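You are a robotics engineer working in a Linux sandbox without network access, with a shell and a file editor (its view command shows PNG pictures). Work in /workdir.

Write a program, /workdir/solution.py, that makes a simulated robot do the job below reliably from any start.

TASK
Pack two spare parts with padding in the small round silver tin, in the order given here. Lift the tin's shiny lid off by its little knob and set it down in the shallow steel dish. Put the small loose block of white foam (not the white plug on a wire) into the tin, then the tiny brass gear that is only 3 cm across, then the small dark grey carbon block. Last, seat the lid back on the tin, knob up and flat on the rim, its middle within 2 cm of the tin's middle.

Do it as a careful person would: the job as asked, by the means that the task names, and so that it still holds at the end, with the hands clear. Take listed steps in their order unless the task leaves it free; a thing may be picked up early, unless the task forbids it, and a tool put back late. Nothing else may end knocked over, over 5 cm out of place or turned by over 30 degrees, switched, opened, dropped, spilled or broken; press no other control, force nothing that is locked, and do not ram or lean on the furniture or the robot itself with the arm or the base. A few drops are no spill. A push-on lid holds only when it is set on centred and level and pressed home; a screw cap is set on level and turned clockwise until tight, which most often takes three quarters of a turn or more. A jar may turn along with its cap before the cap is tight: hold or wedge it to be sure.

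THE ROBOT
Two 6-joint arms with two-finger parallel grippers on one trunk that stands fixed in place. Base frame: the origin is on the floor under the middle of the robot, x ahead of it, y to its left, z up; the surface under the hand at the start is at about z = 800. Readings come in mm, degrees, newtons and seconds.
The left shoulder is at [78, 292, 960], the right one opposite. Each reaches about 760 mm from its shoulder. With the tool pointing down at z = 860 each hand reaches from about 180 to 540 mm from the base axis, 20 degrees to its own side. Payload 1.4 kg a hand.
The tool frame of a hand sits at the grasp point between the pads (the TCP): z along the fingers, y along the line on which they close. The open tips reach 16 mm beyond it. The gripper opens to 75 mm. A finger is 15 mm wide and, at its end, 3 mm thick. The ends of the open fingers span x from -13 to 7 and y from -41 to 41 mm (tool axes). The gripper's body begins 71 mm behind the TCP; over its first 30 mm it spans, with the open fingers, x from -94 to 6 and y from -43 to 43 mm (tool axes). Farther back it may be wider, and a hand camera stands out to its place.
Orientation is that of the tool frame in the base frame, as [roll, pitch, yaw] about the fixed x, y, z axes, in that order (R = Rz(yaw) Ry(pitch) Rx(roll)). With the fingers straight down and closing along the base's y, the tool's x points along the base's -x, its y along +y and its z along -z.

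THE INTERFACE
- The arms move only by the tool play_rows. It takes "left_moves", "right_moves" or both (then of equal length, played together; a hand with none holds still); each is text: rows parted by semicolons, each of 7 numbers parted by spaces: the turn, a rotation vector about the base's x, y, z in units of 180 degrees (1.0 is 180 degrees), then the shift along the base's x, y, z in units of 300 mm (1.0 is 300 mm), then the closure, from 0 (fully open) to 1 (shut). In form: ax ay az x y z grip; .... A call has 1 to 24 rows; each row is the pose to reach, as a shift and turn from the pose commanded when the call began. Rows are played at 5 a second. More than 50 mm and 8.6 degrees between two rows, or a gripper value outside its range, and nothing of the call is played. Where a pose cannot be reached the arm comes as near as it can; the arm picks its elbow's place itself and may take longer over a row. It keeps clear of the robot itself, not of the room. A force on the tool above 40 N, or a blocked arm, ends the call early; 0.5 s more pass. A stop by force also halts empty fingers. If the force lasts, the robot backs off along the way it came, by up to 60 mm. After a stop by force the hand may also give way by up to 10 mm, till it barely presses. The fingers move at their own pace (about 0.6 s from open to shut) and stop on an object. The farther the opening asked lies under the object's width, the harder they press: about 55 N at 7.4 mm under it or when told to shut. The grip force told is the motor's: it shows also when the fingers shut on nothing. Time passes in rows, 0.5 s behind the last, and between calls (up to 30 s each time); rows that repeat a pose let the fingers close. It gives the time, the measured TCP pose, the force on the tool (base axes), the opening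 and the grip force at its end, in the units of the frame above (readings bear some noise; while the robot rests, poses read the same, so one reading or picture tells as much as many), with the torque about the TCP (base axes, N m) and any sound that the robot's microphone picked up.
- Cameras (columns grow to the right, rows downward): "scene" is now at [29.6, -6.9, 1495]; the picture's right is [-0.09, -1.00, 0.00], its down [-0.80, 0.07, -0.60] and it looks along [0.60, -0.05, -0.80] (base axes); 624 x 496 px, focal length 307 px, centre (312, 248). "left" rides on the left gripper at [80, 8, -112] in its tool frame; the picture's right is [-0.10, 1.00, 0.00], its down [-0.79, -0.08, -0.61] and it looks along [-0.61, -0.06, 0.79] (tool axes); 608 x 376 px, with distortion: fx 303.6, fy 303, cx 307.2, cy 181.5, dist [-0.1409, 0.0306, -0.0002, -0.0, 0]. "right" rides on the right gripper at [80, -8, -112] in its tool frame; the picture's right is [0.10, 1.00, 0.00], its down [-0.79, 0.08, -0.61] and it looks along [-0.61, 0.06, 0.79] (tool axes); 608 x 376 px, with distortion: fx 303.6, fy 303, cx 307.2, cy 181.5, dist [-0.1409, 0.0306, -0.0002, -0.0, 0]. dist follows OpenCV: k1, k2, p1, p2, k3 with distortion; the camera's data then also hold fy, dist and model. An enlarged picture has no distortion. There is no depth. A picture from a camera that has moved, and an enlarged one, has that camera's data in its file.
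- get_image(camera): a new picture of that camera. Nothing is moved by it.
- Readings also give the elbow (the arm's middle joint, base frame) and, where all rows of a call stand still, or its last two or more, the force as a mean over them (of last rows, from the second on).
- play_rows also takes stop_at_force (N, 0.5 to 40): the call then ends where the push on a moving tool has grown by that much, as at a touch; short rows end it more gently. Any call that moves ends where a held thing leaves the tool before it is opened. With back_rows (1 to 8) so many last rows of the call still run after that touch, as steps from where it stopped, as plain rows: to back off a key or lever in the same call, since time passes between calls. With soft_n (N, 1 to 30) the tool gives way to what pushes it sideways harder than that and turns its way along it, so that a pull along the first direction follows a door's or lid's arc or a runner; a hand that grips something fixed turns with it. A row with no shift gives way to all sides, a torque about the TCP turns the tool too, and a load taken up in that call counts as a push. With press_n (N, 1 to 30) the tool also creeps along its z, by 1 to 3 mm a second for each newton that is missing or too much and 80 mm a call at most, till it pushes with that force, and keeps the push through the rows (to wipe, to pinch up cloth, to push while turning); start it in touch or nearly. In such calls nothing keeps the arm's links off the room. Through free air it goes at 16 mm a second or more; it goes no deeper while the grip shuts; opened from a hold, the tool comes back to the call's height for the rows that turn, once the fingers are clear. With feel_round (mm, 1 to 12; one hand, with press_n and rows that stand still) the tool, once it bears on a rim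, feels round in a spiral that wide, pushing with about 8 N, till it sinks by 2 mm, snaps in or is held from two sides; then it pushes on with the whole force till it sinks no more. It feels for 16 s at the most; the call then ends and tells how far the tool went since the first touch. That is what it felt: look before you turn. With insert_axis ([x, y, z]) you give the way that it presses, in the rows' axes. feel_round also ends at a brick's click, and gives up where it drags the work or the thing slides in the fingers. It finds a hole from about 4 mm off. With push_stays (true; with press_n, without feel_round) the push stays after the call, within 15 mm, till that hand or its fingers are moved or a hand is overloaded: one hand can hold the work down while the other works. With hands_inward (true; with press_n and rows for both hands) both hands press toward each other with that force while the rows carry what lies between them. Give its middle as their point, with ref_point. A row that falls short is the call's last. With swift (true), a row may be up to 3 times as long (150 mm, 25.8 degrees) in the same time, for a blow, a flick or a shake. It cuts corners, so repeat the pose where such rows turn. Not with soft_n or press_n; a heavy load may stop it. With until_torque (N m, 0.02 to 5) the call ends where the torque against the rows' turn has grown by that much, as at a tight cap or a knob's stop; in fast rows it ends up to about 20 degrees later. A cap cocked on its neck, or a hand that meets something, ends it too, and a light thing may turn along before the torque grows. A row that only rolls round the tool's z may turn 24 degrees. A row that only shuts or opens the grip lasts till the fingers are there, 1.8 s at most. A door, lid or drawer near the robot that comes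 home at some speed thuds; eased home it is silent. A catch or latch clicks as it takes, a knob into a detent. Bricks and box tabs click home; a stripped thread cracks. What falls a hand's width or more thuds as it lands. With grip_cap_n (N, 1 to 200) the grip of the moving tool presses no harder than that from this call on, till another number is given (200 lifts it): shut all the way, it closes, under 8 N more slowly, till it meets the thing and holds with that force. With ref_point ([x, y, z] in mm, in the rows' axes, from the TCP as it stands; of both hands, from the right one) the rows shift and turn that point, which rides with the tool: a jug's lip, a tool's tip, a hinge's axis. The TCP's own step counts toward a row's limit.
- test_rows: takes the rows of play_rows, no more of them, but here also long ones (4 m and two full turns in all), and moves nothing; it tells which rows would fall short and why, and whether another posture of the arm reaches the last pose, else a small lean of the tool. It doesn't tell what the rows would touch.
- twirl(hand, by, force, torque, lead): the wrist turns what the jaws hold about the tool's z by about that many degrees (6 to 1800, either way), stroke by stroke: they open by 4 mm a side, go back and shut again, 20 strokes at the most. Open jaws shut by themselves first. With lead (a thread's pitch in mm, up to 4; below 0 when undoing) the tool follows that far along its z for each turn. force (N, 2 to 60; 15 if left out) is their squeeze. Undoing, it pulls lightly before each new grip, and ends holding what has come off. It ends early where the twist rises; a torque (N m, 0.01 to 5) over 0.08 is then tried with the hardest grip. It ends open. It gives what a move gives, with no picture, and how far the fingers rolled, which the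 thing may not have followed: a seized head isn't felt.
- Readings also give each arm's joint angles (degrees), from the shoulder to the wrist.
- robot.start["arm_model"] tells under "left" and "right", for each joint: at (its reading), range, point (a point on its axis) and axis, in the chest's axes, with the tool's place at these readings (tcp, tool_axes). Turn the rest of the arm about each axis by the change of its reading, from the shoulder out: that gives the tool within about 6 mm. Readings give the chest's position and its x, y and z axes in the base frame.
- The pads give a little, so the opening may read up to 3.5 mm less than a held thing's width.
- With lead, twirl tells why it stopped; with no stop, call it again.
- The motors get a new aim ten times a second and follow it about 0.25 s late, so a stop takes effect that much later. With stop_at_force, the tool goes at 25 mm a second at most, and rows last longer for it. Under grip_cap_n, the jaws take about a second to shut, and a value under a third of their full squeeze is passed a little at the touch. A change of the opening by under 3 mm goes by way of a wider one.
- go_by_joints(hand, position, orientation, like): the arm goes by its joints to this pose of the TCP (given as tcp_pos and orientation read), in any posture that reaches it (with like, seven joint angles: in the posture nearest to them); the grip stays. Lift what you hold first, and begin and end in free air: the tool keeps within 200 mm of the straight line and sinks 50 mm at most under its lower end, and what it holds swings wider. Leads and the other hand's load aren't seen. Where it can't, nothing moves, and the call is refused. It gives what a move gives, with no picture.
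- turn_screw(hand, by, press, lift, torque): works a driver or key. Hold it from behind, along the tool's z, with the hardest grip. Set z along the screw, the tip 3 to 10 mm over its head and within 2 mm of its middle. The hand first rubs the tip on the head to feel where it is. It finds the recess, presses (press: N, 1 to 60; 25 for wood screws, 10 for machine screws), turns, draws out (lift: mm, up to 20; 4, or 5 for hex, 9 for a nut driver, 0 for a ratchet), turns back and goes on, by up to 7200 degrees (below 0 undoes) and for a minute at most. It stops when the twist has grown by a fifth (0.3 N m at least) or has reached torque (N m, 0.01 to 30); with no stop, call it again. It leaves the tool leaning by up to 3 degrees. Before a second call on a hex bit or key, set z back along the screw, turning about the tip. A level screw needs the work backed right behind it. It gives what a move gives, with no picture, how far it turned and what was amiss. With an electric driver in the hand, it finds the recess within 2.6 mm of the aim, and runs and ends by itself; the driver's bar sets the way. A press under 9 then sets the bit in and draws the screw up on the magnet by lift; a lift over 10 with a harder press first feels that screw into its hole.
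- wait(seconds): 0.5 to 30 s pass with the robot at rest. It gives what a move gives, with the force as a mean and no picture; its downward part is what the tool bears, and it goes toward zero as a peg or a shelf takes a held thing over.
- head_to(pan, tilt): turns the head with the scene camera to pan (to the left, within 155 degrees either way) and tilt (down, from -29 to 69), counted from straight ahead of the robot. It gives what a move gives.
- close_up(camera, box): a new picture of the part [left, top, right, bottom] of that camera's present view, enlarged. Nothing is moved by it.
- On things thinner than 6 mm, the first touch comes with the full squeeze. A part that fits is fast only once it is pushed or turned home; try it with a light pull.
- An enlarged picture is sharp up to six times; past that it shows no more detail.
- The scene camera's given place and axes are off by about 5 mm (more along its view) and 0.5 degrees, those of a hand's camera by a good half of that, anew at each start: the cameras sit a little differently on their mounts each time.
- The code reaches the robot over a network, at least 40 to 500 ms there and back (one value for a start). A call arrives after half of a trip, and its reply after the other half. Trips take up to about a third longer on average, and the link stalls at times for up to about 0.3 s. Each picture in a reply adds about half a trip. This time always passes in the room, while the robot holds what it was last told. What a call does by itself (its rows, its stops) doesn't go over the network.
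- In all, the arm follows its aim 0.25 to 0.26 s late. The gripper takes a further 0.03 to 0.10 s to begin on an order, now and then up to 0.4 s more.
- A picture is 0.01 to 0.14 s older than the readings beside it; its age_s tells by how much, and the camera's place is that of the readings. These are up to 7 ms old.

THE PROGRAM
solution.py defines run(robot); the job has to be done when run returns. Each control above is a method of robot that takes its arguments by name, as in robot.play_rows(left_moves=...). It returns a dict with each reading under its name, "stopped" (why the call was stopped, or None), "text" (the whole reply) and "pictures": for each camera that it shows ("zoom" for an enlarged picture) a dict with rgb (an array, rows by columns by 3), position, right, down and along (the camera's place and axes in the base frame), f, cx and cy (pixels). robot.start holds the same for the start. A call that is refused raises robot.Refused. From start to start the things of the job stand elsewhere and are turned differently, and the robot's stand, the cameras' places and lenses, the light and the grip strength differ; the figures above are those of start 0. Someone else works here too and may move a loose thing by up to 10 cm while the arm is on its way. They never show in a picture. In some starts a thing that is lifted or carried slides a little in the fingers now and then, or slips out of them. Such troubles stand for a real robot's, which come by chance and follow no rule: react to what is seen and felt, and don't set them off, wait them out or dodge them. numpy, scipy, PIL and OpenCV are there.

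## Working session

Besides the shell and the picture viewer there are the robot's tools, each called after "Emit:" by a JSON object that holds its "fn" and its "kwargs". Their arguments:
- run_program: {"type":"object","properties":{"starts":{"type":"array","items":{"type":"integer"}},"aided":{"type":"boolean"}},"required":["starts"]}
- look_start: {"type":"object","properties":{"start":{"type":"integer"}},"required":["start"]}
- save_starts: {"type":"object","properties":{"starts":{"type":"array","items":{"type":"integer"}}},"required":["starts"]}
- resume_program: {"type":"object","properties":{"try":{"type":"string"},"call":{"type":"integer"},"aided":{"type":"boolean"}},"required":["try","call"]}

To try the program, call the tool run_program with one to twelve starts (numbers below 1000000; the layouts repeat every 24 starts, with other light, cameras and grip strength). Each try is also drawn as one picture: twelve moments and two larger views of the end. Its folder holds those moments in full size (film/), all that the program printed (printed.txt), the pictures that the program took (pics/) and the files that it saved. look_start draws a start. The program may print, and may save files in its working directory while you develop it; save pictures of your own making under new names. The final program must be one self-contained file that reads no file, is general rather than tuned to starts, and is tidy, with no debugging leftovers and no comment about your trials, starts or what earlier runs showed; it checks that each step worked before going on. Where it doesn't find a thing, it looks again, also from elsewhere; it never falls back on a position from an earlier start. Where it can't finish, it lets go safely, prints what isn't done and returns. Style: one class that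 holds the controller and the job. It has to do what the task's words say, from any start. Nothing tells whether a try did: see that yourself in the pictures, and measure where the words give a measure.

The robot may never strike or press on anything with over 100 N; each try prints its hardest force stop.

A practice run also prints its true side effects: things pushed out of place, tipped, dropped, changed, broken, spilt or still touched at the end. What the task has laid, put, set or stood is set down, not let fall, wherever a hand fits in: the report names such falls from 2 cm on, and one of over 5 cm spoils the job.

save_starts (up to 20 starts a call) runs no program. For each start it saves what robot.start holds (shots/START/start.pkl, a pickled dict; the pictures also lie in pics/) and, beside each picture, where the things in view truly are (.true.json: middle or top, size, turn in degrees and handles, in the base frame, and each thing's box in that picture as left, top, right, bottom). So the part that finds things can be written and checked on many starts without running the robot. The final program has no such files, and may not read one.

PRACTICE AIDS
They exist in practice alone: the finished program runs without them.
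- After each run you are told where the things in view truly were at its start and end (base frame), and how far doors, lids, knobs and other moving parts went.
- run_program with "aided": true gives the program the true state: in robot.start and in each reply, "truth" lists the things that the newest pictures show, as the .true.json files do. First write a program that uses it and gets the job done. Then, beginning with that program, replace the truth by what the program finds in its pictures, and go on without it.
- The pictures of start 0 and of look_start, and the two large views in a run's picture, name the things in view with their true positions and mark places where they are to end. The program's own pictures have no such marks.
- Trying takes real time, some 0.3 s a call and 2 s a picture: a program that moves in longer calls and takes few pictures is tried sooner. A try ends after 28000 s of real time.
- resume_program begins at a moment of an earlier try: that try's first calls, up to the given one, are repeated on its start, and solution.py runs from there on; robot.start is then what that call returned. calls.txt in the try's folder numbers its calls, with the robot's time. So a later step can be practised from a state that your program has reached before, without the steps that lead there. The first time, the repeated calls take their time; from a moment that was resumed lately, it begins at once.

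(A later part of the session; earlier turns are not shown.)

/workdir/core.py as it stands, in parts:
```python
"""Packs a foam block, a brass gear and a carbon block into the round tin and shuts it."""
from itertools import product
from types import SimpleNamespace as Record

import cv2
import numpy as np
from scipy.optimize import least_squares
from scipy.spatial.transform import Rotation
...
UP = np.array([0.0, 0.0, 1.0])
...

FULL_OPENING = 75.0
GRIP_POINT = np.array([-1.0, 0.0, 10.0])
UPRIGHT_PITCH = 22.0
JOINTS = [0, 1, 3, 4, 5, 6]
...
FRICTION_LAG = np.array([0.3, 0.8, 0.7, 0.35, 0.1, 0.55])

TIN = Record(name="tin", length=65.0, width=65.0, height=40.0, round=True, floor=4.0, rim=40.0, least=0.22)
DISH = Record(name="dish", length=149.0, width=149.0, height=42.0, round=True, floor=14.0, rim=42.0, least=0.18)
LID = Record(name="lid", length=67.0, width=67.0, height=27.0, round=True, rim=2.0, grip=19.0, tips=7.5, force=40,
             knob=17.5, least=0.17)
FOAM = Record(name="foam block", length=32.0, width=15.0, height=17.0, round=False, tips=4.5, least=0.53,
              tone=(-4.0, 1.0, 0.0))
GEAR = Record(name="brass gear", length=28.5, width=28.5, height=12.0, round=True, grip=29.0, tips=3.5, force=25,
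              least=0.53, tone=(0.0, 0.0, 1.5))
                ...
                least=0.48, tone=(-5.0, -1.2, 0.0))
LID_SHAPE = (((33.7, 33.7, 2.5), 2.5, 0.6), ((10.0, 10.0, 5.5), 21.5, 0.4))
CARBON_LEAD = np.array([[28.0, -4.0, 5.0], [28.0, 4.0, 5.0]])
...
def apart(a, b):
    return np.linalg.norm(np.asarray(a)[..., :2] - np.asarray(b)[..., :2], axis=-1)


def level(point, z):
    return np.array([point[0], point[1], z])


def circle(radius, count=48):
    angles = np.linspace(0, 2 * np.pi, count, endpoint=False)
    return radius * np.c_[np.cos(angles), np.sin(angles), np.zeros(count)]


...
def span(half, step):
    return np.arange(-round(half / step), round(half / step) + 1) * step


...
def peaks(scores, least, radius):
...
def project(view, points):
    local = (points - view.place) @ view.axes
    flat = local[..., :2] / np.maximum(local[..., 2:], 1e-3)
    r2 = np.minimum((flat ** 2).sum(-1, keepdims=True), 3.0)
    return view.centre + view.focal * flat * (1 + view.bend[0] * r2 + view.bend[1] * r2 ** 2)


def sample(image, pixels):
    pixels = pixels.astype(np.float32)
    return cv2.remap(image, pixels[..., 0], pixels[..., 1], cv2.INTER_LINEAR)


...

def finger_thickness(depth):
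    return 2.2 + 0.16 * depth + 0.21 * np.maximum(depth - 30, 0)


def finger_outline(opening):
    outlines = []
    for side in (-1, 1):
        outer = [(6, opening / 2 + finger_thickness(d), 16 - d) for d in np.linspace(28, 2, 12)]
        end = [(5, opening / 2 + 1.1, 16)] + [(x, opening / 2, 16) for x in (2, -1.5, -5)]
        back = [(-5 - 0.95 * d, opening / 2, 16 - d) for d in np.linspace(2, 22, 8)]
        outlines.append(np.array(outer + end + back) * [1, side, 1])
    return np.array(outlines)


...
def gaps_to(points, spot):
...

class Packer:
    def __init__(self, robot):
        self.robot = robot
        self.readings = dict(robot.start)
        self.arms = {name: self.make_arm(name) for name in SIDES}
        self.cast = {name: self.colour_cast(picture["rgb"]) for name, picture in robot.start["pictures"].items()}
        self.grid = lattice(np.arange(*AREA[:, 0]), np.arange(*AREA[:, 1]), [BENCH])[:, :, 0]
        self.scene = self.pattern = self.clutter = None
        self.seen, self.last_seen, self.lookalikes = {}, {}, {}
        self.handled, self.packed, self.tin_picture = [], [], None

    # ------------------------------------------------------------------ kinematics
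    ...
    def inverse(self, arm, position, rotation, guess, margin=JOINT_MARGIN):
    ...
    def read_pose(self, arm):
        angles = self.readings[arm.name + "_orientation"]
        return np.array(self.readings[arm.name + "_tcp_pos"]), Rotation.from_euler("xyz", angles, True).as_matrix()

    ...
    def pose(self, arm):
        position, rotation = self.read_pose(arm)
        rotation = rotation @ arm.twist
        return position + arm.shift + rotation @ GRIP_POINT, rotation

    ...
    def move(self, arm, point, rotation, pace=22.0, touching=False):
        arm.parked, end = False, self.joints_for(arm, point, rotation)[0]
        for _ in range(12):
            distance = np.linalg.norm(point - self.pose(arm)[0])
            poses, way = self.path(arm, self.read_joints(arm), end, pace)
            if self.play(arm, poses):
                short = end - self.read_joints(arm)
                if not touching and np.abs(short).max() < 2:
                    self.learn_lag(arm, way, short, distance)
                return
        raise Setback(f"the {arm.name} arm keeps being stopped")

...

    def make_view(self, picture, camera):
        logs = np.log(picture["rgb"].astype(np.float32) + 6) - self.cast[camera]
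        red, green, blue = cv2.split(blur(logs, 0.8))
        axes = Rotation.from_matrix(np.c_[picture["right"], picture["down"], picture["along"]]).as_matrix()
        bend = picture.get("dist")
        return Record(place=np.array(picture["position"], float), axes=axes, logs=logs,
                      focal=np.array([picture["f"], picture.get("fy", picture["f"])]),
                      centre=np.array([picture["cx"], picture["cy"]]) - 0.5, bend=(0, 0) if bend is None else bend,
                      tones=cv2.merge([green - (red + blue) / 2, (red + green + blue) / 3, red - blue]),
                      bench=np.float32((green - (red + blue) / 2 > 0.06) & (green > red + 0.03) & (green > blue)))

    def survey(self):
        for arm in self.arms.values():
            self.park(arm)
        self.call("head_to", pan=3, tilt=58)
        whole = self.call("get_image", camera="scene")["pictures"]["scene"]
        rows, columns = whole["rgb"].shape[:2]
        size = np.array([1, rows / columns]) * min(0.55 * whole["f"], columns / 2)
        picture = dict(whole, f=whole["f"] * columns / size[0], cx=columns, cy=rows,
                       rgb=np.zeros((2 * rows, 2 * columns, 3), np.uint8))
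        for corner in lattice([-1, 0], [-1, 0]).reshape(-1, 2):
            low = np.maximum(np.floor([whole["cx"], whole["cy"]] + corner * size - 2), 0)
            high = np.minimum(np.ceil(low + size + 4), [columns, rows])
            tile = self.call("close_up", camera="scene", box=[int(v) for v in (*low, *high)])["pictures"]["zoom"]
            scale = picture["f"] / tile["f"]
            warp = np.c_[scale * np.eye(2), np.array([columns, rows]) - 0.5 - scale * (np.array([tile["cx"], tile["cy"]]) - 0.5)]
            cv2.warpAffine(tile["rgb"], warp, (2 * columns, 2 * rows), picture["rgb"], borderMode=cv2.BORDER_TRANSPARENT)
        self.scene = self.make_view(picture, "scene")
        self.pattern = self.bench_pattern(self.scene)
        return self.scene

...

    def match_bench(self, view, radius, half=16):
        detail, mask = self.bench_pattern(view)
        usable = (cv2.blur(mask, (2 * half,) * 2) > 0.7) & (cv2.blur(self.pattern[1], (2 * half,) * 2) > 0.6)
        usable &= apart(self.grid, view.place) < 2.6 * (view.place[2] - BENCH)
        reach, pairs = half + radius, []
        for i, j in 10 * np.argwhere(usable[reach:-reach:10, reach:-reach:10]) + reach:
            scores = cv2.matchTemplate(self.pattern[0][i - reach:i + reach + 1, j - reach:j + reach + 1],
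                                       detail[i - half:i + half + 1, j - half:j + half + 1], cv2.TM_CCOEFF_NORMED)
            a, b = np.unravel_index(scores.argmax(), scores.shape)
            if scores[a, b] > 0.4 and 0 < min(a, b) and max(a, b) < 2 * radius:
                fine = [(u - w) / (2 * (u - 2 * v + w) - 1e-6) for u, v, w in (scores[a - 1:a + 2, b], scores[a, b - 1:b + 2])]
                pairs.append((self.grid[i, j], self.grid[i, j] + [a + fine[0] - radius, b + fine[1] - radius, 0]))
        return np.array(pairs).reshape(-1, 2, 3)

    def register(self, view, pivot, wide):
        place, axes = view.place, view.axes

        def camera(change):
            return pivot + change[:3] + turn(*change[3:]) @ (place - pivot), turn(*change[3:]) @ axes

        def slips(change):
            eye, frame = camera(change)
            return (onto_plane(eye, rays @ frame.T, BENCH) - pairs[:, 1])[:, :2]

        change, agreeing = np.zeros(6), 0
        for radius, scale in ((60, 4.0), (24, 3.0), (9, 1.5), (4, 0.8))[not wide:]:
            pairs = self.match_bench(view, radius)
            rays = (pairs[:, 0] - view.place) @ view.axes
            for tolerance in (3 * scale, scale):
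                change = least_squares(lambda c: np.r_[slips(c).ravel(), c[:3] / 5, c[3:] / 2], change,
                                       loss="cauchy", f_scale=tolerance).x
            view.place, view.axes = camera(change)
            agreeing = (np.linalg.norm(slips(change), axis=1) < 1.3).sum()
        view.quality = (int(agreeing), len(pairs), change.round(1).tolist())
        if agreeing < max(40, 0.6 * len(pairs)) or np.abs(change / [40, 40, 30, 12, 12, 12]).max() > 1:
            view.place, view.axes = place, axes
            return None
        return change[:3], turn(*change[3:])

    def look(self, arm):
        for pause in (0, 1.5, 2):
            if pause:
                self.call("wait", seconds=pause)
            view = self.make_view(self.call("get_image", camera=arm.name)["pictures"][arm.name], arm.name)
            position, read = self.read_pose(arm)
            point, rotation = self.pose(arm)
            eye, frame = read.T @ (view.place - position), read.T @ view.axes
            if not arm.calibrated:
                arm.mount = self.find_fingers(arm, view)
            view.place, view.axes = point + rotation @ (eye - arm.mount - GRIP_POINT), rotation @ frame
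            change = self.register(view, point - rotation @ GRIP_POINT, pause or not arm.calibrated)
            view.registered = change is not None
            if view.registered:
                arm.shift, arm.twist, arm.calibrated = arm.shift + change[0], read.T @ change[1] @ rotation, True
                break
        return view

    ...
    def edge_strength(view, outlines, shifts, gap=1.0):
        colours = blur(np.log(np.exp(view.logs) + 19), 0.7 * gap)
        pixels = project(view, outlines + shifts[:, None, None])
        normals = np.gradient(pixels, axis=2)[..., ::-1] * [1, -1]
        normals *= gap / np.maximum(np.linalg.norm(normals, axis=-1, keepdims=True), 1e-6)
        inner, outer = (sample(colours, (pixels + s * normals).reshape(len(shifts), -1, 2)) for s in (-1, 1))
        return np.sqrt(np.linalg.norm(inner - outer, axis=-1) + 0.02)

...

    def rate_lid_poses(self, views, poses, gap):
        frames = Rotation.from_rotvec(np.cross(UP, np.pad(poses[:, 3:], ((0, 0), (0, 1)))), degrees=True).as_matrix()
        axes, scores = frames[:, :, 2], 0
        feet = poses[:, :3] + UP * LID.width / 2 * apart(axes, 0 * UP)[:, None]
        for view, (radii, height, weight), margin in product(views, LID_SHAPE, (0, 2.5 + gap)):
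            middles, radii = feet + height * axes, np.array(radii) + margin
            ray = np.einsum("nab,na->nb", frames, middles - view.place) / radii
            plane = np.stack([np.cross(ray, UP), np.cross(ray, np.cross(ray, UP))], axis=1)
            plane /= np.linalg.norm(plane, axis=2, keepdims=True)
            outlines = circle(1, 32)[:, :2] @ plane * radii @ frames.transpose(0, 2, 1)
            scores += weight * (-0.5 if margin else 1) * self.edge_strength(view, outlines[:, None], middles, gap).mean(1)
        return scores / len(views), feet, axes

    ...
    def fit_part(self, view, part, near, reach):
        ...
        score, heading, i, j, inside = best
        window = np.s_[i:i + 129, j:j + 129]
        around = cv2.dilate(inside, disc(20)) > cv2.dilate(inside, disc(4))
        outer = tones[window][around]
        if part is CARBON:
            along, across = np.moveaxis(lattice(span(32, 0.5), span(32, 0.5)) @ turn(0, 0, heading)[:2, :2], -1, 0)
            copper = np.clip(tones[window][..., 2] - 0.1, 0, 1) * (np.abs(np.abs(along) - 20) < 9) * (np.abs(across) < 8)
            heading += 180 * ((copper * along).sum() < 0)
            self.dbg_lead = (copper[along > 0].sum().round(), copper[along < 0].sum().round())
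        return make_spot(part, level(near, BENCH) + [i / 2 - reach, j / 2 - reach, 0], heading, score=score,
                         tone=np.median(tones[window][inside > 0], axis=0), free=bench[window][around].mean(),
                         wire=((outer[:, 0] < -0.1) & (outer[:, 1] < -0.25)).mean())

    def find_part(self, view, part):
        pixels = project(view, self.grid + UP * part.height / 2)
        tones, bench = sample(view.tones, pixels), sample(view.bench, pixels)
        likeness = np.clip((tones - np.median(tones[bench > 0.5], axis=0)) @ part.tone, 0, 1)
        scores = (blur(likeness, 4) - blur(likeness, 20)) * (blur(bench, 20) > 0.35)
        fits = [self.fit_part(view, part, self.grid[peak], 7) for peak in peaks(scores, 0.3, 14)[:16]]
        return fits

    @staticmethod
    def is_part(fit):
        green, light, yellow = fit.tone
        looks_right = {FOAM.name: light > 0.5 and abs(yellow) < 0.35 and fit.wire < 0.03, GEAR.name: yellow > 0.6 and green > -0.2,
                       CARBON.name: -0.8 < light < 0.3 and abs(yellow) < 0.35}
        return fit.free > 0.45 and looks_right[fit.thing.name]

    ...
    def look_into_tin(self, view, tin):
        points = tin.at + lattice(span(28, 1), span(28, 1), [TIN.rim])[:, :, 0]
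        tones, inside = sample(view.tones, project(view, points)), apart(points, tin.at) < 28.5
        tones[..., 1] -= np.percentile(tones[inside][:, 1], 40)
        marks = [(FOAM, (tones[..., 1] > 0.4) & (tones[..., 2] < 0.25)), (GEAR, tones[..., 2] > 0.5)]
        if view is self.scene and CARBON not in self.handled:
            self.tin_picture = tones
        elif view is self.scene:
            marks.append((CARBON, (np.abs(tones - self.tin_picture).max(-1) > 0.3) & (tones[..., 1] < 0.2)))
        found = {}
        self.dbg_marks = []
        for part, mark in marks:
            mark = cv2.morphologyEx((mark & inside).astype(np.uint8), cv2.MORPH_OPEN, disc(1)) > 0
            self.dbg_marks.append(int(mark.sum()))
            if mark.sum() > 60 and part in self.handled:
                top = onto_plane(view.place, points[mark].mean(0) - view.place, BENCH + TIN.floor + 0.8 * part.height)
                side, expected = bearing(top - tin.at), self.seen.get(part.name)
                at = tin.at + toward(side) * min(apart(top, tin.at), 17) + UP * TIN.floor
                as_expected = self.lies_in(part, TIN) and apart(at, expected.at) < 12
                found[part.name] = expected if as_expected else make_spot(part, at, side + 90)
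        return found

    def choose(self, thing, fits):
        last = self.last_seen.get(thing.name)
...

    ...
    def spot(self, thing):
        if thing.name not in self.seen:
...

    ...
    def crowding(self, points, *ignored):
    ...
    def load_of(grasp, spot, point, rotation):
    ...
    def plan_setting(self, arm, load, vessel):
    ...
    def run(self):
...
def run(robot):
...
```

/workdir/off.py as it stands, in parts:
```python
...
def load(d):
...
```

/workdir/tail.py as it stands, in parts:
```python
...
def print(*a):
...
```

```bash
cd /workdir && sed -n 660,1000p core.py; cat mk.sh; cat tail.py
```

```text
        lids = [fit for fit in self.find_round(view, LID, BENCH + TIN.rim) if not self.has_open_rim(view, fit.at)]
        if tin is not None:
            lids = [fit for fit in lids if apart(fit.at, tin.at) < 30]
            lids += [fit for fit in self.find_round(view, LID, BENCH) if apart(fit.at, tin.at) > 60]
            lids += [self.fit_round(view, LID, dish.at + UP * DISH.floor, 30)] if dish else []
            return tin, self.choose(LID, lids)
        lid, tin = self.choose(LID, lids), self.last_seen.get(TIN.name)
        if lid is None or (tin is not None and apart(lid.at, tin.at) < 30):
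            return lid and tin, lid
        return make_spot(TIN, level(lid.at, BENCH)), lid

    def find_loose(self, view, part):
        fits = self.find_part(view, part)
        others = self.lookalikes.get(part.name, [])
        best = self.choose(part, [fit for fit in fits if self.is_part(fit) and all(apart(fit.at, at) > 12 for at in others)])
        if best is not None and view is self.scene:
            self.lookalikes.setdefault(part.name, [fit.at for fit in fits if apart(fit.at, best.at) > 30])
        self.dbg_fits.append((part.name, best, fits))
        return best

    def read_view(self, view):
        self.dbg_fits = []
        dish = self.choose(DISH, self.find_round(view, DISH, BENCH))
        tin, lid = self.find_tin_and_lid(view, dish)
        inside = self.look_into_tin(view, tin) if tin and self.has_open_rim(view, tin.at) else {}
        spots = [dish, tin, lid]
        for part in PARTS:
            packed = inside.get(part.name)
            if part in self.packed or (packed and self.lies_in(part, TIN)):
                spots.append(packed)
            elif not self.holder(part):
                spots.append(self.find_loose(view, part) or packed)
        return {spot.thing.name: spot for spot in spots if spot}

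    def views(self):
        yield self.survey()
        for arm in self.arms.values():
            for x, y in ((320, 150), (400, 80)) if arm.load is None else ():
                view = self.look_from(arm, np.array([x, y * SIDES[arm.name], BENCH + 180]))
                view.bench[int(project(view, self.pose(arm)[0])[1]) - 15:] = 0
                yield view

    def find_fallen_lid(self, tin, dish):
        if tin is None or dish is None:
            return {}
        views, between = [self.scene], tin.at + 55 * toward(bearing(dish.at - tin.at))
        for arm in self.arms.values():
            self.set_opening(arm, FULL_OPENING)
            views.append(self.look_from(arm, self.overhead(arm, between) - UP * 25))
        lid = self.fit_fallen_lid(views, tin, dish)
        return {LID.name: lid} if lid.score > 0.36 else {}

    def take_stock(self, *wanted):
        self.last_seen.update(self.seen)
        found = {}
        for view in self.views():
            found = {**self.read_view(view), **found}
            if view is self.scene and LID in wanted and not self.holder(LID) and LID.name not in found:
                found.update(self.find_fallen_lid(found.get(TIN.name), found.get(DISH.name)))
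            if all(thing.name in found or self.holder(thing) for thing in wanted):
                break
        hidden = [part for part in PARTS if self.lies_in(part, TIN) and (part in self.packed or part is CARBON)]
        self.seen = {**{part.name: self.seen[part.name] for part in hidden}, **found}
        self.map_clutter()

    def spot(self, thing):
        if thing.name not in self.seen:
            raise Setback(f"the {thing.name} is not to be seen")
        return self.seen[thing.name]

    def holder(self, thing):
        return next((arm for arm in self.arms.values() if arm.load and arm.load.thing is thing), None)

    def lies_in(self, thing, vessel):
        if thing.name not in self.seen or vessel.name not in self.seen:
            return False
        spot, middle = self.seen[thing.name], self.seen[vessel.name].at
        slack = 35 if vessel is DISH else 8 if thing is LID else 30
        return spot.at[2] > BENCH and apart(spot.at, middle) < slack and not leans(spot.axis)

    # ------------------------------------------------------------------ planning

    def gap(self, points, *ignored):
        return min([gaps_to(points, spot).min() for spot in self.seen.values() if spot.thing not in ignored], default=99)

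    def map_clutter(self):
        things = (sample(self.scene.bench, project(self.scene, self.grid)) < 0.5).astype(np.uint8)
        for spot in self.seen.values():
            for z in np.linspace(0, spot.thing.height, 3):
                middle = onto_plane(self.scene.place, spot.at + UP * z - self.scene.place, BENCH)
                things[apart(self.grid, middle) < spot.thing.length / 2 + 8] = 0
        self.clutter = cv2.dilate(cv2.morphologyEx(things, cv2.MORPH_OPEN, disc(5)), disc(15)).astype(np.float32)

    def crowding(self, points, *ignored):
        hidden = sample(self.scene.bench, project(self.scene, points[None]))[0] < 0.5
        over = sample(self.clutter, points[None, :, 1::-1] - AREA[0, ::-1])[0] > 0.5
        return (hidden & over & (points[:, 2] < BENCH + 130)).sum() + 3 * max(7 - self.gap(points, *ignored), 0)

    def strain(self, arm, point, rotation):
        read, miss = self.joints_for(arm, point, rotation)
        true, true_miss = self.inverse(arm, point - rotation @ GRIP_POINT, rotation, read)
        return max(STEADY_ELBOW - min(read[2], true[2]), 0) / 2.5 if max(miss, true_miss) < 1 else np.inf

    def grasps(self, arm, spot):
        thing, radial = spot.thing, bearing(spot.at - arm.points[0])
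        if thing.round:
            ways = [(radial + roll, 0, 0) for roll in span(105, 15)]
        else:
            ways = [(spot.heading + quarter, skew, quarter % 180) for quarter in (0, 90, 180, 270) for skew in span(40, 10)]
        for square, skew, crosswise in ways:
            heading, width = square + skew, thing.grip if thing.round else thing.length if crosswise else thing.width
            roll, opening = wrap(heading - radial), width + 18 + abs(skew) / 4
            hand = hand_points(opening) - GRIP_POINT
            for pitch in (8, 15, 22, 27, 32, 37, 42) if abs(roll) < 108 else ():
                rotation = attitude(heading, pitch)
                point = spot.at + UP * (thing.tips - (hand @ rotation[2]).min())
                cost = (crosswise / 3 + abs(skew) / 3 + abs(roll) / 20 + abs(pitch - UPRIGHT_PITCH) / 3
                        + self.crowding(hand @ rotation.T + point, thing, *[TIN] * (thing is LID)))
                yield Record(arm=arm, point=point, rotation=rotation, width=width, opening=opening, pitch=pitch,
                             axis=heading - crosswise, cost=cost)

    def knob_grasps(self, arm, spot):
        knob, radial = spot.at + LID.knob * spot.axis, bearing(spot.at - arm.points[0])
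        opening = LID.grip + 16
        hand, frame = hand_points(opening) - GRIP_POINT, facing(spot.axis)
        for roll, pitch, lean in product(span(105, 15), (8, 15, 22, 30, 38), span(20, 10)):
            rotation = attitude(radial + roll, pitch, lean)
            points = hand @ rotation.T + knob
            local = (points - spot.at) @ frame
            clear = np.maximum(apart(local, 0 * UP) - LID.width / 2, local[:, 2] - 4).min()
            cost = (abs(roll) / 40 + abs(pitch - UPRIGHT_PITCH) / 8 + abs(lean) / 10 + 10 * abs(rotation[:, 1] @ spot.axis)
                    + 4 * max(4 - clear, 0) + self.crowding(points, LID))
            yield Record(arm=arm, point=knob, rotation=rotation, width=LID.grip, opening=opening, pitch=pitch, axis=0.0,
                         cost=cost)

    @staticmethod
    def load_of(grasp, spot, point, rotation):
        heading = grasp.axis + 180 * round((spot.heading - grasp.axis) / 180)
        foot = spot.at + rotation[:, 1] * ((point - spot.at) @ rotation[:, 1])
        return Record(thing=spot.thing, width=grasp.width, pitch=grasp.pitch, foot=(foot - point) @ rotation,
                      axes=rotation.T @ facing(spot.axis) @ turn(0, 0, heading), origin=(point, rotation),
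                      leaning=leans(spot.axis))

    def plan_grasp(self, spot, vessel):
        def surcharge(grasp):
            cost = self.strain(grasp.arm, grasp.point + UP * 35, grasp.rotation)
            kind = grasp.arm.name, grasp.pitch, grasp.width
            if cost < np.inf and kind not in settings:
                settings[kind] = self.plan_setting(grasp.arm, self.load_of(grasp, spot, grasp.point, grasp.rotation), vessel)
            return cost + settings[kind].cost / 2 if settings.get(kind) else np.inf

        settings = {}
        grasps = self.knob_grasps if leans(spot.axis) else self.grasps
        grasp = cheapest([grasp for arm in self.arms.values() for grasp in grasps(arm, spot)], surcharge)
        if grasp is None:
            raise Setback(f"the {spot.thing.name} cannot be brought to the {vessel.thing.name}")
        return grasp

    def lid_settings(self, arm, load, vessel):
        foot = vessel.at + UP * (DISH.floor if vessel.thing is DISH else TIN.rim)
        radial, hand = bearing(foot - arm.points[0]), hand_points(LID.grip + 25) - GRIP_POINT
        pitches, sways = ((8, 15, 22, 30, 38, 46), span(20, 10)) if load.leaning else ([load.pitch], [0])
        for roll, pitch, lean in product(span(60, 15), pitches, sways):
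            rotation = attitude(radial + roll, pitch, lean)
            slope = np.linalg.norm((rotation @ load.axes)[:2, 2])
            point = foot - rotation @ load.foot + UP * slope * LID.width / 2
            yield Record(point=point, rotation=rotation, way=UP, level=foot[2], air=0,
                         cost=abs(roll) / 15 + 10 * slope + self.crowding(hand @ rotation.T + point, TIN, LID))

    def places_in_tin(self, load, upright, tin):
        if load.thing is FOAM:
            return [(side * upright @ load.axes[:, 1], 16, lean, air) for side in (-1, 1) for lean in (15, 20) for air in (0, 7)]
        if load.thing is GEAR:
            away = toward(bearing(tin.at - self.spot(FOAM).at))
            return [(away, 7.5, lean, air) for lean in (0, 7, 14) for air in (6, 9, 12)]
        return [(-upright @ load.axes[:, 0], 4, 0, air) for air in (0, 6)]

    def part_settings(self, arm, load, tin):
        radial = bearing(tin.at - arm.points[0])
        outline = np.r_[corners_of(CARBON), CARBON_LEAD] if load.thing is CARBON else corners_of(load.thing)
        hand, body = hand_points(load.width + 4) - GRIP_POINT, outline @ load.axes.T + load.foot
        floor = BENCH + TIN.floor + (GEAR.height if load.thing is CARBON else 0)
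        for roll, pitch in product(span(90, 15), {load.pitch, np.clip(UPRIGHT_PITCH, load.pitch - 7, load.pitch + 7)}):
            for side, offset, lean, air in self.places_in_tin(load, attitude(radial + roll, load.pitch), tin):
                tilt = turn(*lean * np.cross(side, UP))
                rotation = tilt @ attitude(radial + roll, pitch)
                point = level(tin.at + offset * side - rotation @ load.foot, floor + air - (body @ rotation[2]).min())
                hand_gap, part_gap = (self.gap(points @ rotation.T + point, GEAR) for points in (hand, body))
                cost = (abs(roll) / 30 + (lean + abs(pitch - load.pitch)) / 5 + 0.7 * air + 5 * max(4 - hand_gap, 0)
                        + 2 * max(2 - part_gap, 0) + self.crowding(hand @ rotation.T + point, TIN, *PARTS))
                yield Record(point=point, rotation=rotation, way=tilt @ UP, level=floor, air=air, cost=cost, gap=hand_gap,
                             why=(roll, pitch, air, lean))

    def plan_setting(self, arm, load, vessel):
        def surcharge(setting):
            rise = BENCH + CARRY_HEIGHT - setting.level - setting.air
            setting.hover = setting.point + setting.way * rise / setting.way[2]
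            return (np.linalg.norm(turn_of(setting.rotation @ load.origin[1].T)) / 40
                    + max(self.strain(arm, point, setting.rotation) for point in (setting.point, setting.hover)) / 2)

        return cheapest((self.lid_settings if load.thing is LID else self.part_settings)(arm, load, vessel), surcharge)

    # ------------------------------------------------------------------ handling

    def confirm(self, arm, thing):
        spot, view = self.spot(thing), self.look(arm)
        if leans(spot.axis):
            return np.zeros(3)
        fit = self.fit_part(view, thing, spot.at, 14) if thing in PARTS else self.fit_round(view, thing, spot.at, 12)
        turned = abs(wrap(fit.heading - spot.heading, 180))
        self.dbg_fit = fit
        slack = 7 + thing.width / 30 if view.registered else 13
        if fit.score < thing.least - 0.07 or apart(fit.at, spot.at) > slack or turned > 25:
            raise Setback(f"the {thing.name} is no longer where it was seen")
        moved, spot.at, spot.heading = fit.at - spot.at, fit.at, fit.heading
        return moved

    def pick(self, thing, vessel):
        spot = self.spot(thing)
        grasp = self.plan_grasp(spot, self.spot(vessel))
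        arm, point = grasp.arm, grasp.point
        self.set_opening(arm, FULL_OPENING)
        self.travel(arm, point + UP * 25 - 30 * grasp.rotation[:, 2], grasp.rotation)
        point = point + self.confirm(arm, thing)
        self.set_opening(arm, grasp.opening)
        self.settle(arm, point + UP * 24, grasp.rotation)
        point = point + self.confirm(arm, thing)
        self.settle(arm, point, grasp.rotation, slack=2.8, pace=6)
        if thing is FOAM:
            self.set_opening(arm, grasp.width - 8)
        else:
            self.set_opening(arm, 0, grip_cap_n=thing.force)
        if not self.holds(arm, thing) or self.opening(arm) > grasp.width + 9:
            self.set_opening(arm, grasp.opening)
            raise Setback(f"the fingers missed the {thing.name}")
        point, rotation = self.pose(arm)
        arm.load = self.load_of(grasp, spot, point, rotation)
        self.last_seen[thing.name] = self.seen.pop(thing.name)
        self.handled.append(thing)
        lowest = spot.at[2] - np.linalg.norm(spot.axis[:2]) * thing.width / 2
        self.rise(arm, BENCH + CARRY_HEIGHT + point[2] - lowest, pace=16)
        return arm

    def put(self, arm, vessel):
        load, setting = arm.load, self.plan_setting(arm, arm.load, self.spot(vessel))
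        if setting is None:
            self.put_back(arm)
            raise Setback(f"the {vessel.name} is out of reach with this grip")
        rotation, way = setting.rotation, setting.way
        if arm.parked:
            self.travel(arm, setting.hover, rotation)
        else:
            self.move(arm, setting.hover, rotation, pace=12)
        moved = self.confirm(arm, vessel)
        point, hover = setting.point + moved, setting.hover + moved
        self.settle(arm, hover - way * 18, rotation)
        for height in (6, 0) if setting.air else (6, -2, -6):
            self.move(arm, point + way * height, rotation, pace=5, touching=True)
            held, turned = self.pose(arm)
            if apart(held, point + way * height) > 9 or held[2] > point[2] + height + (15 if load.thing is LID else 18):
                self.move(arm, hover, rotation, pace=8)
                raise Setback(f"something keeps the {load.thing.name} from going down")
            if height < 0 and held[2] < point[2] + 2:
                break
        self.release(arm, way)
        self.seen[load.thing.name] = make_spot(load.thing, level(held + turned @ load.foot, setting.level),
                                               bearing(turned @ load.axes[:, 0]))
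        self.move(arm, hover, rotation, pace=8)

    def release(self, arm, way):
        load, arm.load = arm.load, None
        for spare in (25,) if load.thing is LID else (4, 11):
            self.set_opening(arm, load.width + spare)
            if self.opening(arm) < load.width + spare - 1.5:
                self.set_opening(arm, self.opening(arm) - 3)
            point, rotation = self.pose(arm)
            self.move(arm, point + 8 * way, rotation, pace=5, touching=True)

    def put_back(self, arm):
        point, rotation = arm.load.origin
        self.travel(arm, point + UP * 10, rotation)
        self.move(arm, point - UP, rotation, pace=4, touching=True)
        self.release(arm, UP)

    def carry(self, thing, vessel):
        arm = self.holder(thing)
        if arm.load.leaning if arm else leans(self.spot(thing).axis):
            vessel = DISH
        self.put(arm or self.pick(thing, vessel), vessel)

    def leave(self, arm):
        try:
            if arm.load:
                self.put_back(arm)
            self.park(arm)
        except Setback as setback:
            print(f"While clearing the {arm.name} hand: {setback}.")

    def run(self):
        steps, attempts = list(STEPS), 0
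        while steps and attempts <= ATTEMPTS:
            attempts += 1
            try:
                if self.scene is None:
                    self.calibrate()
                self.take_stock(*steps[0])
                if self.lies_in(*steps[0]):
                    self.packed.append(steps.pop(0)[0])
                    attempts = 1
                if steps and attempts <= ATTEMPTS:
                    self.carry(*steps[0])
            except Setback as setback:
                print(f"Setback: {setback}.")
        for arm in self.arms.values():
            self.leave(arm)
        for thing, vessel in steps:
            print(f"Not done: the {thing.name} is not put {'on' if (thing, vessel) == (LID, TIN) else 'in'} the {vessel.name}.")
        if not steps:
            print("The foam, the gear and the carbon block are in the tin, and the lid is on.")


def run(robot):
    Packer(robot).run()
#!/bin/bash
cd /workdir
(cat core.py; echo "_TRACE='take_stock read_view fit_fallen_lid look confirm move set_opening plan_grasp pick put'.split()"; cat tail.py) > solution.py
python3 -c "import ast;ast.parse(open('/workdir/solution.py').read())"


import pickle as _pk, functools as _ft, traceback as _tb
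np.set_printoptions(suppress=True, linewidth=250, precision=1)
_M = []; _L = []; _LOG = []; _D = [0, '']
def _s(v):
    if isinstance(v, Record):
        if hasattr(v, 'limits') or hasattr(v, 'height'): return v.name
        if hasattr(v, 'thing') and hasattr(v, 'at'): return v.thing.name[:4] + _s(v.at)
        if hasattr(v, 'logs'): return 'view%s' % (getattr(v, 'quality', ''),)
        return '{' + ' '.join(f'{k}={_s(x)}' for k, x in vars(v).items() if k not in ('surround', 'rotation', 'axes')) + '}'
    if isinstance(v, np.ndarray):
        return 'R' if v.shape == (3, 3) else str(v.round(2 if np.abs(v).max() < 3 else 1).tolist()) if v.size < 8 else 'arr'
    if isinstance(v, (float, np.floating)): return f'{v:.2f}'
    if isinstance(v, (tuple, list)): return '(' + ','.join(_s(x) for x in v[:4]) + ')'
    return str(v)[:40]
def _wrap(name):
    f = getattr(Packer, name)
    def g(self, *a, **k):
        i = len(_L); _L.append(None); _D[0] += 1; r = 'EXC'
        try:
            r = f(self, *a, **k); return r
        finally:
            _D[0] -= 1; x = ''
            if name in ('move', 'set_opening'):
                arm = a[0]; x = f' op={self.opening(arm)} ff={self.readings[arm.name+"_finger_force"]} F={self.readings[arm.name+"_wrist_force"]}'
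                if name == 'move': x = ' err=' + _s(self.pose(arm)[0] - a[1]) + x
            if name == 'confirm' and hasattr(self, 'dbg_fit'): x = ' fit=' + _s(self.dbg_fit.at) + _s(self.dbg_fit.heading) + ' score=' + _s(self.dbg_fit.score)
            if name == 'read_view' and r != 'EXC':
                x = ' '.join(f"{n[:4]}{_s(v.at)}{_s(getattr(v, 'score', ''))}" for n, v in r.items()) + f' marks={getattr(self, "dbg_marks", "")}'; r_ = r
            if name == 'look': x = f' mount={_s(a[0].mount)} shift={_s(a[0].shift)} twist={_s(turn_of(a[0].twist))}'
            _L[i] = f'{len(_LOG):3d} {self.readings["time"]:5.0f} ' + ' ' * _D[0] + f'{name}({",".join(_s(v) for v in a if _s(v) != "R")})' + ('' if r is None or name == 'read_view' else ' -> ' + _s(r)) + x
    setattr(Packer, name, g)
for _n in _TRACE:
    if hasattr(Packer, _n): _wrap(_n)
_call = Packer.call
def _c(self, control, **k):
    r = _call(self, control, **k)
    if r.get('pictures'):
        _LOG.append((control, k, dict(self.readings), _pk.loads(_pk.dumps((self.seen, self.arms, self.last_seen, self.lookalikes, self.handled, self.packed, self.tin_picture)))))
    else:
        _LOG.append((control, k, {**self.readings, 'pictures': {}}, None))
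    extra = [l for l in r['text'].split('\n') if not l.startswith(('time', 'left_', 'right_', 'chest', 'head', 'left joints', 'right joints', 'stops so far', 'stopped in'))]
    if control == 'play_rows' and (extra or r['stopped']): _L.append(f'      !! {r["stopped"]} {extra}')
    if r.get('truth'):
        t_ = ('      T ' + ' '.join(f"{t['name'].split()[-1][:3]}{[round(v) for v in t['centre']]}t{t.get('tilt', '')}z{t.get('foot_top_z', [0, t.get('top_z')])[1]}" for t in r['truth'] if t['name'] in ('dross tin', 'plug', 'foam piece', 'brass pinion', 'carbon brush')))
        if t_ != _D[1]: _L.append(t_); _D[1] = t_
    return r
Packer.call = _c
_print = print
def print(*a):
    _L.append('      PRINT ' + ' '.join(map(str, a))); _print(*a)
def run(robot):
    p = Packer(robot)
    try:
        p.run()
    except Exception:
        _L.append(_tb.format_exc()); _print(_tb.format_exc()[-300:])
    open('log.txt', 'w').write('\n'.join(str(l) for l in _L) + '\n')
    _pk.dump(_M, open('moves.pkl', 'wb')); _pk.dump((robot.start, _LOG), open('log.pkl', 'wb'))
```

```bash
cd /workdir && cp core.py core_v4.py && cat > clean.py <<'EOF'
import re
s = open('core_v4.py').read()

def rep(old, new):
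    global s
    assert s.count(old) == 1, (s.count(old), old)
    s = s.replace(old, new)

# --- debugging hooks
rep("        view.quality = (int(agreeing), len(pairs), change.round(1).tolist())\n", "")
rep("            self.dbg_lead = (copper[along > 0].sum().round(), copper[along < 0].sum().round())\n", "")
rep("        self.dbg_marks = []\n", "")
rep("            self.dbg_marks.append(int(mark.sum()))\n", "")
rep("        self.dbg_fits.append((part.name, best, fits))\n", "")
rep("        self.dbg_fits = []\n", "")
rep("        self.dbg_fit = fit\n", "")
rep("""air=air, cost=cost, gap=hand_gap,
                             why=(roll, pitch, air, lean))""", "air=air, cost=cost)")
rep("""        fits = [self.fit_part(view, part, self.grid[peak], 7) for peak in peaks(scores, 0.3, 14)[:16]]
        return fits
""", """        return [self.fit_part(view, part, self.grid[peak], 7) for peak in peaks(scores, 0.3, 14)[:16]]
""")
open('core.py', 'w').write(s)
EOF
python3 clean.py && awk 'length>120{print FILENAME": "FNR": "length": "$0}' core.py; python3 -m pyflakes core.py 2>&1 | head; cat summ.py; cat lg.sh; ls runs | tail -5
```

```text
core.py: 172: 122:         poses += [np.c_[places, tilt * outward][np.abs(distance - radius) < 8 + radius / 3] for tilt in range(15, 90, 10)]
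core.py: 259: 122:         return self.inverse(arm, *self.read_pose(arm), np.array(self.readings[arm.name + "_joint angles"])[JOINTS], -5)[0]
core.py: 425: 129:             warp = np.c_[scale * np.eye(2), np.array([columns, rows]) - 0.5 - scale * (np.array([tile["cx"], tile["cy"]]) - 0.5)]
core.py: 426: 121:             cv2.warpAffine(tile["rgb"], warp, (2 * columns, 2 * rows), picture["rgb"], borderMode=cv2.BORDER_TRANSPARENT)
core.py: 453: 127:                 fine = [(u - w) / (2 * (u - 2 * v + w) - 1e-6) for u, v, w in (scores[a - 1:a + 2, b], scores[a, b - 1:b + 2])]
core.py: 537: 122:             bare = sample(view.bench, project(view, feet[:, None] + circle(thing.width / 2 - 4) + UP * thing.rim)).mean(1)
core.py: 553: 122:             scores += weight * (-0.5 if margin else 1) * self.edge_strength(view, outlines[:, None], middles, gap).mean(1)
core.py: 572: 126:         inside, around = (distance < radius - 1) & (distance > radius / 2), (distance > radius + 2) & (distance < radius + 10)
core.py: 600: 121:             copper = np.clip(tones[window][..., 2] - 0.1, 0, 1) * (np.abs(np.abs(along) - 20) < 9) * (np.abs(across) < 8)
core.py: 616: 131:         looks_right = {FOAM.name: light > 0.5 and abs(yellow) < 0.35 and fit.wire < 0.03, GEAR.name: yellow > 0.6 and green > -0.2,
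core.py: 669: 125:         best = self.choose(part, [fit for fit in fits if self.is_part(fit) and all(apart(fit.at, at) > 12 for at in others)])
core.py: 736: 121:         return min([gaps_to(points, spot).min() for spot in self.seen.values() if spot.thing not in ignored], default=99)
core.py: 761: 124:             ways = [(spot.heading + quarter, skew, quarter % 180) for quarter in (0, 90, 180, 270) for skew in span(40, 10)]
core.py: 783: 123:             cost = (abs(roll) / 40 + abs(pitch - UPRIGHT_PITCH) / 8 + abs(lean) / 10 + 10 * abs(rotation[:, 1] @ spot.axis)
core.py: 801: 125:                 settings[kind] = self.plan_setting(grasp.arm, self.load_of(grasp, spot, grasp.point, grasp.rotation), vessel)
core.py: 824: 129:             return [(side * upright @ load.axes[:, 1], 16, lean, air) for side in (-1, 1) for lean in (15, 20) for air in (0, 7)]
core.py: 967: 128:             print(f"Not done: the {thing.name} is not put {'on' if (thing, vessel) == (LID, TIN) else 'in'} the {vessel.name}.")
python3.13: No module named pyflakes
import sys,re,glob,pickle,numpy as np
for d in sorted(glob.glob(f'runs/{sys.argv[1]}_start*'),key=lambda s:int(s.split('start')[1])):
    try: L=open(d+'/log.txt').read().split('\n')
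    except Exception: print(d,'no log'); continue
    T=[l for l in L if l.startswith('      T')]
    print(d.split('/')[1], T[-1][8:] if T else '')
    for l in L:
        if ('PRINT' in l and 'lid is on' not in l) or ('!!' in l and 'None' not in l) or 'Error' in l: print('   ',l.strip()[:110])
#!/bin/bash
# lg.sh run start from to
awk -v a=$3 -v b=$4 '{ if ($1 ~ /^[0-9]+$/ && $3 !~ /^(pick|put|take_stock)/) n=$1; if (n>=a && n<=b) print }' /workdir/runs/$1_start$2/log.txt | grep -v "!! None .*stops so far" | sed -E 's/mount=[^]]*\]//; s/, /,/g; s/t0z[0-9.]*//g; s/\.0\b//g; s/ +/ /g' | cut -c1-${5:-190}
017_start69
018_start12
018_start65
019_start63
019_start9
```

```bash
cd /workdir && cat >> clean.py <<'EOF'

# --- long lines
rep("""        poses += [np.c_[places, tilt * outward][np.abs(distance - radius) < 8 + radius / 3] for tilt in range(15, 90, 10)]
""", """        at_wall = np.abs(distance - radius) < 8 + radius / 3
        poses += [np.c_[places, tilt * outward][at_wall] for tilt in range(15, 90, 10)]
""")
rep("""        return self.inverse(arm, *self.read_pose(arm), np.array(self.readings[arm.name + "_joint angles"])[JOINTS], -5)[0]
""", """        angles = np.array(self.readings[arm.name + "_joint angles"])[JOINTS]
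        return self.inverse(arm, *self.read_pose(arm), angles, margin=-5)[0]
""")
rep("""            warp = np.c_[scale * np.eye(2), np.array([columns, rows]) - 0.5 - scale * (np.array([tile["cx"], tile["cy"]]) - 0.5)]
            cv2.warpAffine(tile["rgb"], warp, (2 * columns, 2 * rows), picture["rgb"], borderMode=cv2.BORDER_TRANSPARENT)
""", """            offset = np.array([columns, rows]) - 0.5 - scale * (np.array([tile["cx"], tile["cy"]]) - 0.5)
            cv2.warpAffine(tile["rgb"], np.c_[scale * np.eye(2), offset], (2 * columns, 2 * rows), picture["rgb"],
                           borderMode=cv2.BORDER_TRANSPARENT)
""")
rep("""                fine = [(u - w) / (2 * (u - 2 * v + w) - 1e-6) for u, v, w in (scores[a - 1:a + 2, b], scores[a, b - 1:b + 2])]
""", """                fine = [(u - w) / (2 * (u - 2 * v + w) - 1e-6)
                        for u, v, w in (scores[a - 1:a + 2, b], scores[a, b - 1:b + 2])]
""")
rep("""            bare = sample(view.bench, project(view, feet[:, None] + circle(thing.width / 2 - 4) + UP * thing.rim)).mean(1)
""", """            within = feet[:, None] + circle(thing.width / 2 - 4) + UP * thing.rim
            bare = sample(view.bench, project(view, within)).mean(1)
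""")
rep("""            scores += weight * (-0.5 if margin else 1) * self.edge_strength(view, outlines[:, None], middles, gap).mean(1)
""", """            strength = self.edge_strength(view, outlines[:, None], middles, gap).mean(1)
            scores += weight * (-0.5 if margin else 1) * strength
""")
rep("""        inside, around = (distance < radius - 1) & (distance > radius / 2), (distance > radius + 2) & (distance < radius + 10)
""", """        inside = (distance > radius / 2) & (distance < radius - 1)
        around = (distance > radius + 2) & (distance < radius + 10)
""")
rep("""            copper = np.clip(tones[window][..., 2] - 0.1, 0, 1) * (np.abs(np.abs(along) - 20) < 9) * (np.abs(across) < 8)
""", """            at_ends = (np.abs(np.abs(along) - 20) < 9) & (np.abs(across) < 8)
            copper = np.clip(tones[window][..., 2] - 0.1, 0, 1) * at_ends
""")
rep("""        looks_right = {FOAM.name: light > 0.5 and abs(yellow) < 0.35 and fit.wire < 0.03, GEAR.name: yellow > 0.6 and green > -0.2,
""", """        looks_right = {FOAM.name: light > 0.5 and abs(yellow) < 0.35 and fit.wire < 0.03,
                       GEAR.name: yellow > 0.6 and green > -0.2,
""")
rep("""        best = self.choose(part, [fit for fit in fits if self.is_part(fit) and all(apart(fit.at, at) > 12 for at in others)])
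""", """        best = self.choose(part, [fit for fit in fits
                                  if self.is_part(fit) and all(apart(fit.at, at) > 12 for at in others)])
""")
rep("""        return min([gaps_to(points, spot).min() for spot in self.seen.values() if spot.thing not in ignored], default=99)
""", """        spots = [spot for spot in self.seen.values() if spot.thing not in ignored]
        return min((gaps_to(points, spot).min() for spot in spots), default=99)
""")
rep("""            ways = [(spot.heading + quarter, skew, quarter % 180) for quarter in (0, 90, 180, 270) for skew in span(40, 10)]
""", """            ways = [(spot.heading + quarter, skew, quarter % 180)
                    for quarter, skew in product((0, 90, 180, 270), span(40, 10))]
""")
rep("""            cost = (abs(roll) / 40 + abs(pitch - UPRIGHT_PITCH) / 8 + abs(lean) / 10 + 10 * abs(rotation[:, 1] @ spot.axis)
                    + 4 * max(4 - clear, 0) + self.crowding(points, LID))
""", """            cost = (abs(roll) / 40 + abs(pitch - UPRIGHT_PITCH) / 8 + abs(lean) / 10
                    + 10 * abs(rotation[:, 1] @ spot.axis) + 4 * max(4 - clear, 0) + self.crowding(points, LID))
""")
rep("""                settings[kind] = self.plan_setting(grasp.arm, self.load_of(grasp, spot, grasp.point, grasp.rotation), vessel)
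""", """                load = self.load_of(grasp, spot, grasp.point, grasp.rotation)
                settings[kind] = self.plan_setting(grasp.arm, load, vessel)
""")
rep("""            return [(side * upright @ load.axes[:, 1], 16, lean, air) for side in (-1, 1) for lean in (15, 20) for air in (0, 7)]
""", """            return [(side * upright @ load.axes[:, 1], 16, lean, air)
                    for side, lean, air in product((-1, 1), (15, 20), (0, 7))]
""")
rep("""            print(f"Not done: the {thing.name} is not put {'on' if (thing, vessel) == (LID, TIN) else 'in'} the {vessel.name}.")
""", """            where = "on" if (thing, vessel) == (LID, TIN) else "in"
            print(f"Not done: the {thing.name} is not put {where} the {vessel.name}.")
""")

# --- head and constants
rep('''"""Packs a foam block, a brass gear and a carbon block into the round tin and shuts it."""
''', '''"""Packs a foam block, a brass gear and a carbon block into the round tin and shuts it.

The head camera finds the things on the green bench. Each picture of a hand camera is laid over the head camera's by
the marks on the bench, which tells where that hand truly is. Each step is checked in a new picture before the next.
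Lengths are in millimetres, angles in degrees, places in the base frame.
"""
''')
rep("FULL_OPENING = 75.0\n", "# The arm is steered as a chain of six joints; FRICTION_LAG is about how far each trails its order.\nFULL_OPENING = 75.0\n")
rep('TIN = Record(name="tin"', '''# floor, rim, knob: levels over a thing's foot; grip: width between the fingers; tips: level of the fingertips in a
# grasp; force: squeeze; least: lowest score of a fit that counts; tone: weights of greenness, lightness, yellowness.
TIN = Record(name="tin"''')
rep("LID_SHAPE = (", "# The lid's plate and knob as ellipsoids: half axes, level of the middle, weight in a fit.\nLID_SHAPE = (")

DOC = {
 'turn': "The rotation matrix of a rotation vector.",
 'attitude': "The tool's axes with the fingers down, tipped by pitch toward the heading and by lean across it.",
 'apart': "The horizontal distance.",
 'peaks': "The indices of the local maxima above least, best first.",
 'cheapest': "The option of least cost. The slow surcharge is reckoned only for those that can still win.",
 'finger_thickness': "A finger's thickness at this depth behind its tip.",
 'finger_outline': "The outlines of both fingers as the hand camera sees them, in tool axes.",
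 'hand_points': "Points on the fingers, body, camera and wrist, in tool axes.",
 'make_spot': "A thing's pose: the middle of its foot, the heading of its length and its upward axis.",
 'facing': "The rotation that tips the vertical onto the axis.",
 'gaps_to': "The distances of points from a thing; below zero inside it.",
 'make_arm': "An arm's model and state. shift and twist lead from the pose that is read to the true one.",
 'forward': "The TCP, the tool's axes and the Jacobian at these joint angles.",
 'inverse': "The joint angles that come nearest to a pose, and how far they miss it.",
 'pose': "Where the grip point truly is, and the tool's true axes.",
 'play': "Plays the poses as rows and watches the load. False where a harmless stop cut them short.",
 'path': "Poses on a straight line, each joint ordered ahead by its lag, and the way each joint goes last.",
 'move': "Brings the grip point to a place, at pace millimetres a row.",
 'learn_lag': "A Kalman step for each joint's sag and friction, from how far it fell short.",
 'settle': "Repeats a move until the hand is at its place.",
 'overhead': "A high place within easy reach, on the way to the point.",
 'park': "Takes the hand out of the head camera's view and the other arm's way.",
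 'travel': "Goes to a place over the top of everything, with the other arm parked.",
 'colour_cast': "A camera's tint, measured on the grey parts of its picture.",
 'make_view': "A picture with its camera, its tones (greenness, lightness, yellowness) and its bare bench.",
 'survey': "A sharp view from the head, joined from four enlarged pictures.",
 'bench_pattern': "The fine marks on the bench as seen from straight above, and where bare bench shows.",
 'match_bench': "Pairs of places: where a patch of bench lies in this view, and where in the head's view.",
 'register': "Corrects a view's camera by the bench's marks. Gives the shift and turn about the pivot, or None.",
 'look': "A view from the hand camera, which also corrects the hand's known pose.",
 'edge_strength': "The contrast across each point of the outlines, for each of the shifts.",
 'find_fingers': "How far the fingers appear from where the camera's given mount would show them.",
 'fit_round': "Fits the rim of the tin, the dish or the level lid within reach of a place.",
 'rate_lid_poses': "How well the lid's outline fits the views in each pose, with the poses' feet and axes.",
 'fit_fallen_lid': "Searches, coarse to fine, the poses in which a dropped lid comes to rest.",
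 'find_round': "Fits to the silver discs of a thing's size, with its foot at the given level.",
 'fit_part': "Fits a part's outline within reach of a place, and notes its tone and what lies around it.",
 'find_part': "Fits to all patches of about the part's tone.",
 'is_part': "Whether a fit has the part's colour and lies free; a white thing with a wire is not the foam.",
 'look_into_tin': "The parts that show in the open tin. The carbon block shows as a dark change in its picture.",
 'choose': "The best fit, with a preference for one near the thing's last place.",
 'find_loose': "A part that lies on the bench. Things that were once told apart from it stay ruled out.",
 'read_view': "The spots of all things that a view shows, by name.",
 'views': "The head's view, then views from the free hands for as long as more are asked for.",
 'find_fallen_lid': "Looks with all three cameras for a lid that leans or lies askew near the tin and the dish.",
 'take_stock': "Finds everything anew, from further viewpoints while a wanted thing is missing.",
 'map_clutter': "Marks the parts of the bench that things outside the job cover.",
 'crowding': "The cost of points of the hand coming near other things.",
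 'strain': "The cost of a pose for a stretched arm; infinite where it is out of reach.",
 'grasps': "The ways to grasp a thing that lies flat, each with its cost.",
 'knob_grasps': "The ways to grasp the knob of a leaning lid, each with its cost.",
 'load_of': "How a grasped thing sits in the hand.",
 'plan_grasp': "The best grasp from which the thing can also be set into or on the vessel.",
 'lid_settings': "The ways to set the lid down in the dish or on the tin, each with its cost.",
 'places_in_tin': "Side, offset, lean of the hand and air beneath: foam at the wall, gear beside it, carbon on top.",
 'part_settings': "The ways to set a part down in the tin, each with its cost.",
 'confirm': "Looks from the hand whether a thing is still at its spot, and gives the small correction.",
 'pick': "Grasps and lifts a thing, and gives the arm that holds it.",
 'put': "Lowers the load into or onto the vessel, lets go and draws back.",
 'release': "Opens in steps while drawing back, so that the fingers stay clear of the tin's wall.",
 'carry': "Takes a thing to the vessel. A leaning lid is first laid flat in the dish.",
 'leave': "Sets down what the hand still holds and takes it clear.",
}
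for name, doc in DOC.items():
    found = list(re.finditer(r'^( *)def %s\(.*\):\n' % name, s, re.M))
    assert len(found) == 1, (name, len(found))
    m = found[0]
    s = s[:m.end()] + m.group(1) + '    """' + doc + '"""\n' + s[m.end():]
rep("class Packer:\n", 'class Packer:\n    """The controller of both arms, and the job."""\n\n')
rep("    def run(self):\n", '    def run(self):\n        """Does the steps in order. A step is repeated until a new picture shows it done."""\n')
open('core.py', 'w').write(s)
EOF
python3 clean.py && awk 'length>120{print FILENAME": "FNR": "length": "$0}' core.py; grep -n "dbg\|quality" core.py; wc -l core.py; ./mk.sh; python3 - <<'EOF'
import ast
t=ast.parse(open('/workdir/core.py').read())
names={n.id for n in ast.walk(t) if isinstance(n,ast.Name) and isinstance(n.ctx,ast.Load)}|{n.attr for n in ast.walk(t) if isinstance(n,ast.Attribute) and isinstance(n.ctx,ast.Load)}
for n in ast.walk(t):
    if isinstance(n,ast.FunctionDef) and n.name not in names: print('unused def',n.name)
    if isinstance(n,ast.Name) and isinstance(n.ctx,ast.Store) and n.id not in names: print('unused var',n.id,n.lineno)
    if isinstance(n,ast.Attribute) and isinstance(n.ctx,ast.Store) and n.attr not in names: print('unused attr',n.attr,n.lineno)
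    if isinstance(n,ast.keyword) and n.arg and n.arg not in names: print('kw',n.arg,n.lineno)
    if isinstance(n,ast.FunctionDef):
        used={m.id for m in ast.walk(n) if isinstance(m,ast.Name) and isinstance(m.ctx,ast.Load)}
        for a in n.args.args:
            if a.arg not in used: print('unused arg',n.name,a.arg)
        for m in ast.walk(n):
            if isinstance(m,ast.Name) and isinstance(m.ctx,ast.Store) and m.id not in used and m.id!='_': print('unused local',n.name,m.id)
EOF
```

```text
1062 core.py
unused def __init__
unused arg fit_part self
kw endpoint 90
kw key 114
kw key 123
unused var _ 352
unused var _ 374
unused var _ 390
kw keepdims 135
kw bounds 276
kw max_nfev 276
kw xtol 276
kw jac 277
kw pan 453
kw f 457
kw cx 457
kw cy 457
kw borderValue 474
kw seconds 546
kw key 710
kw default 710
kw default 804
unused var _ 272
unused var _ 332
unused var _ 332
unused var _ 341
kw keepdims 433
kw borderMode 466
kw keepdims 601
kw grip_cap_n 965
kw indexing 95
kw keepdims 368
kw seconds 529
kw keepdims 562
kw keepdims 245
kw box 462
kw loss 517
kw f_scale 517
```

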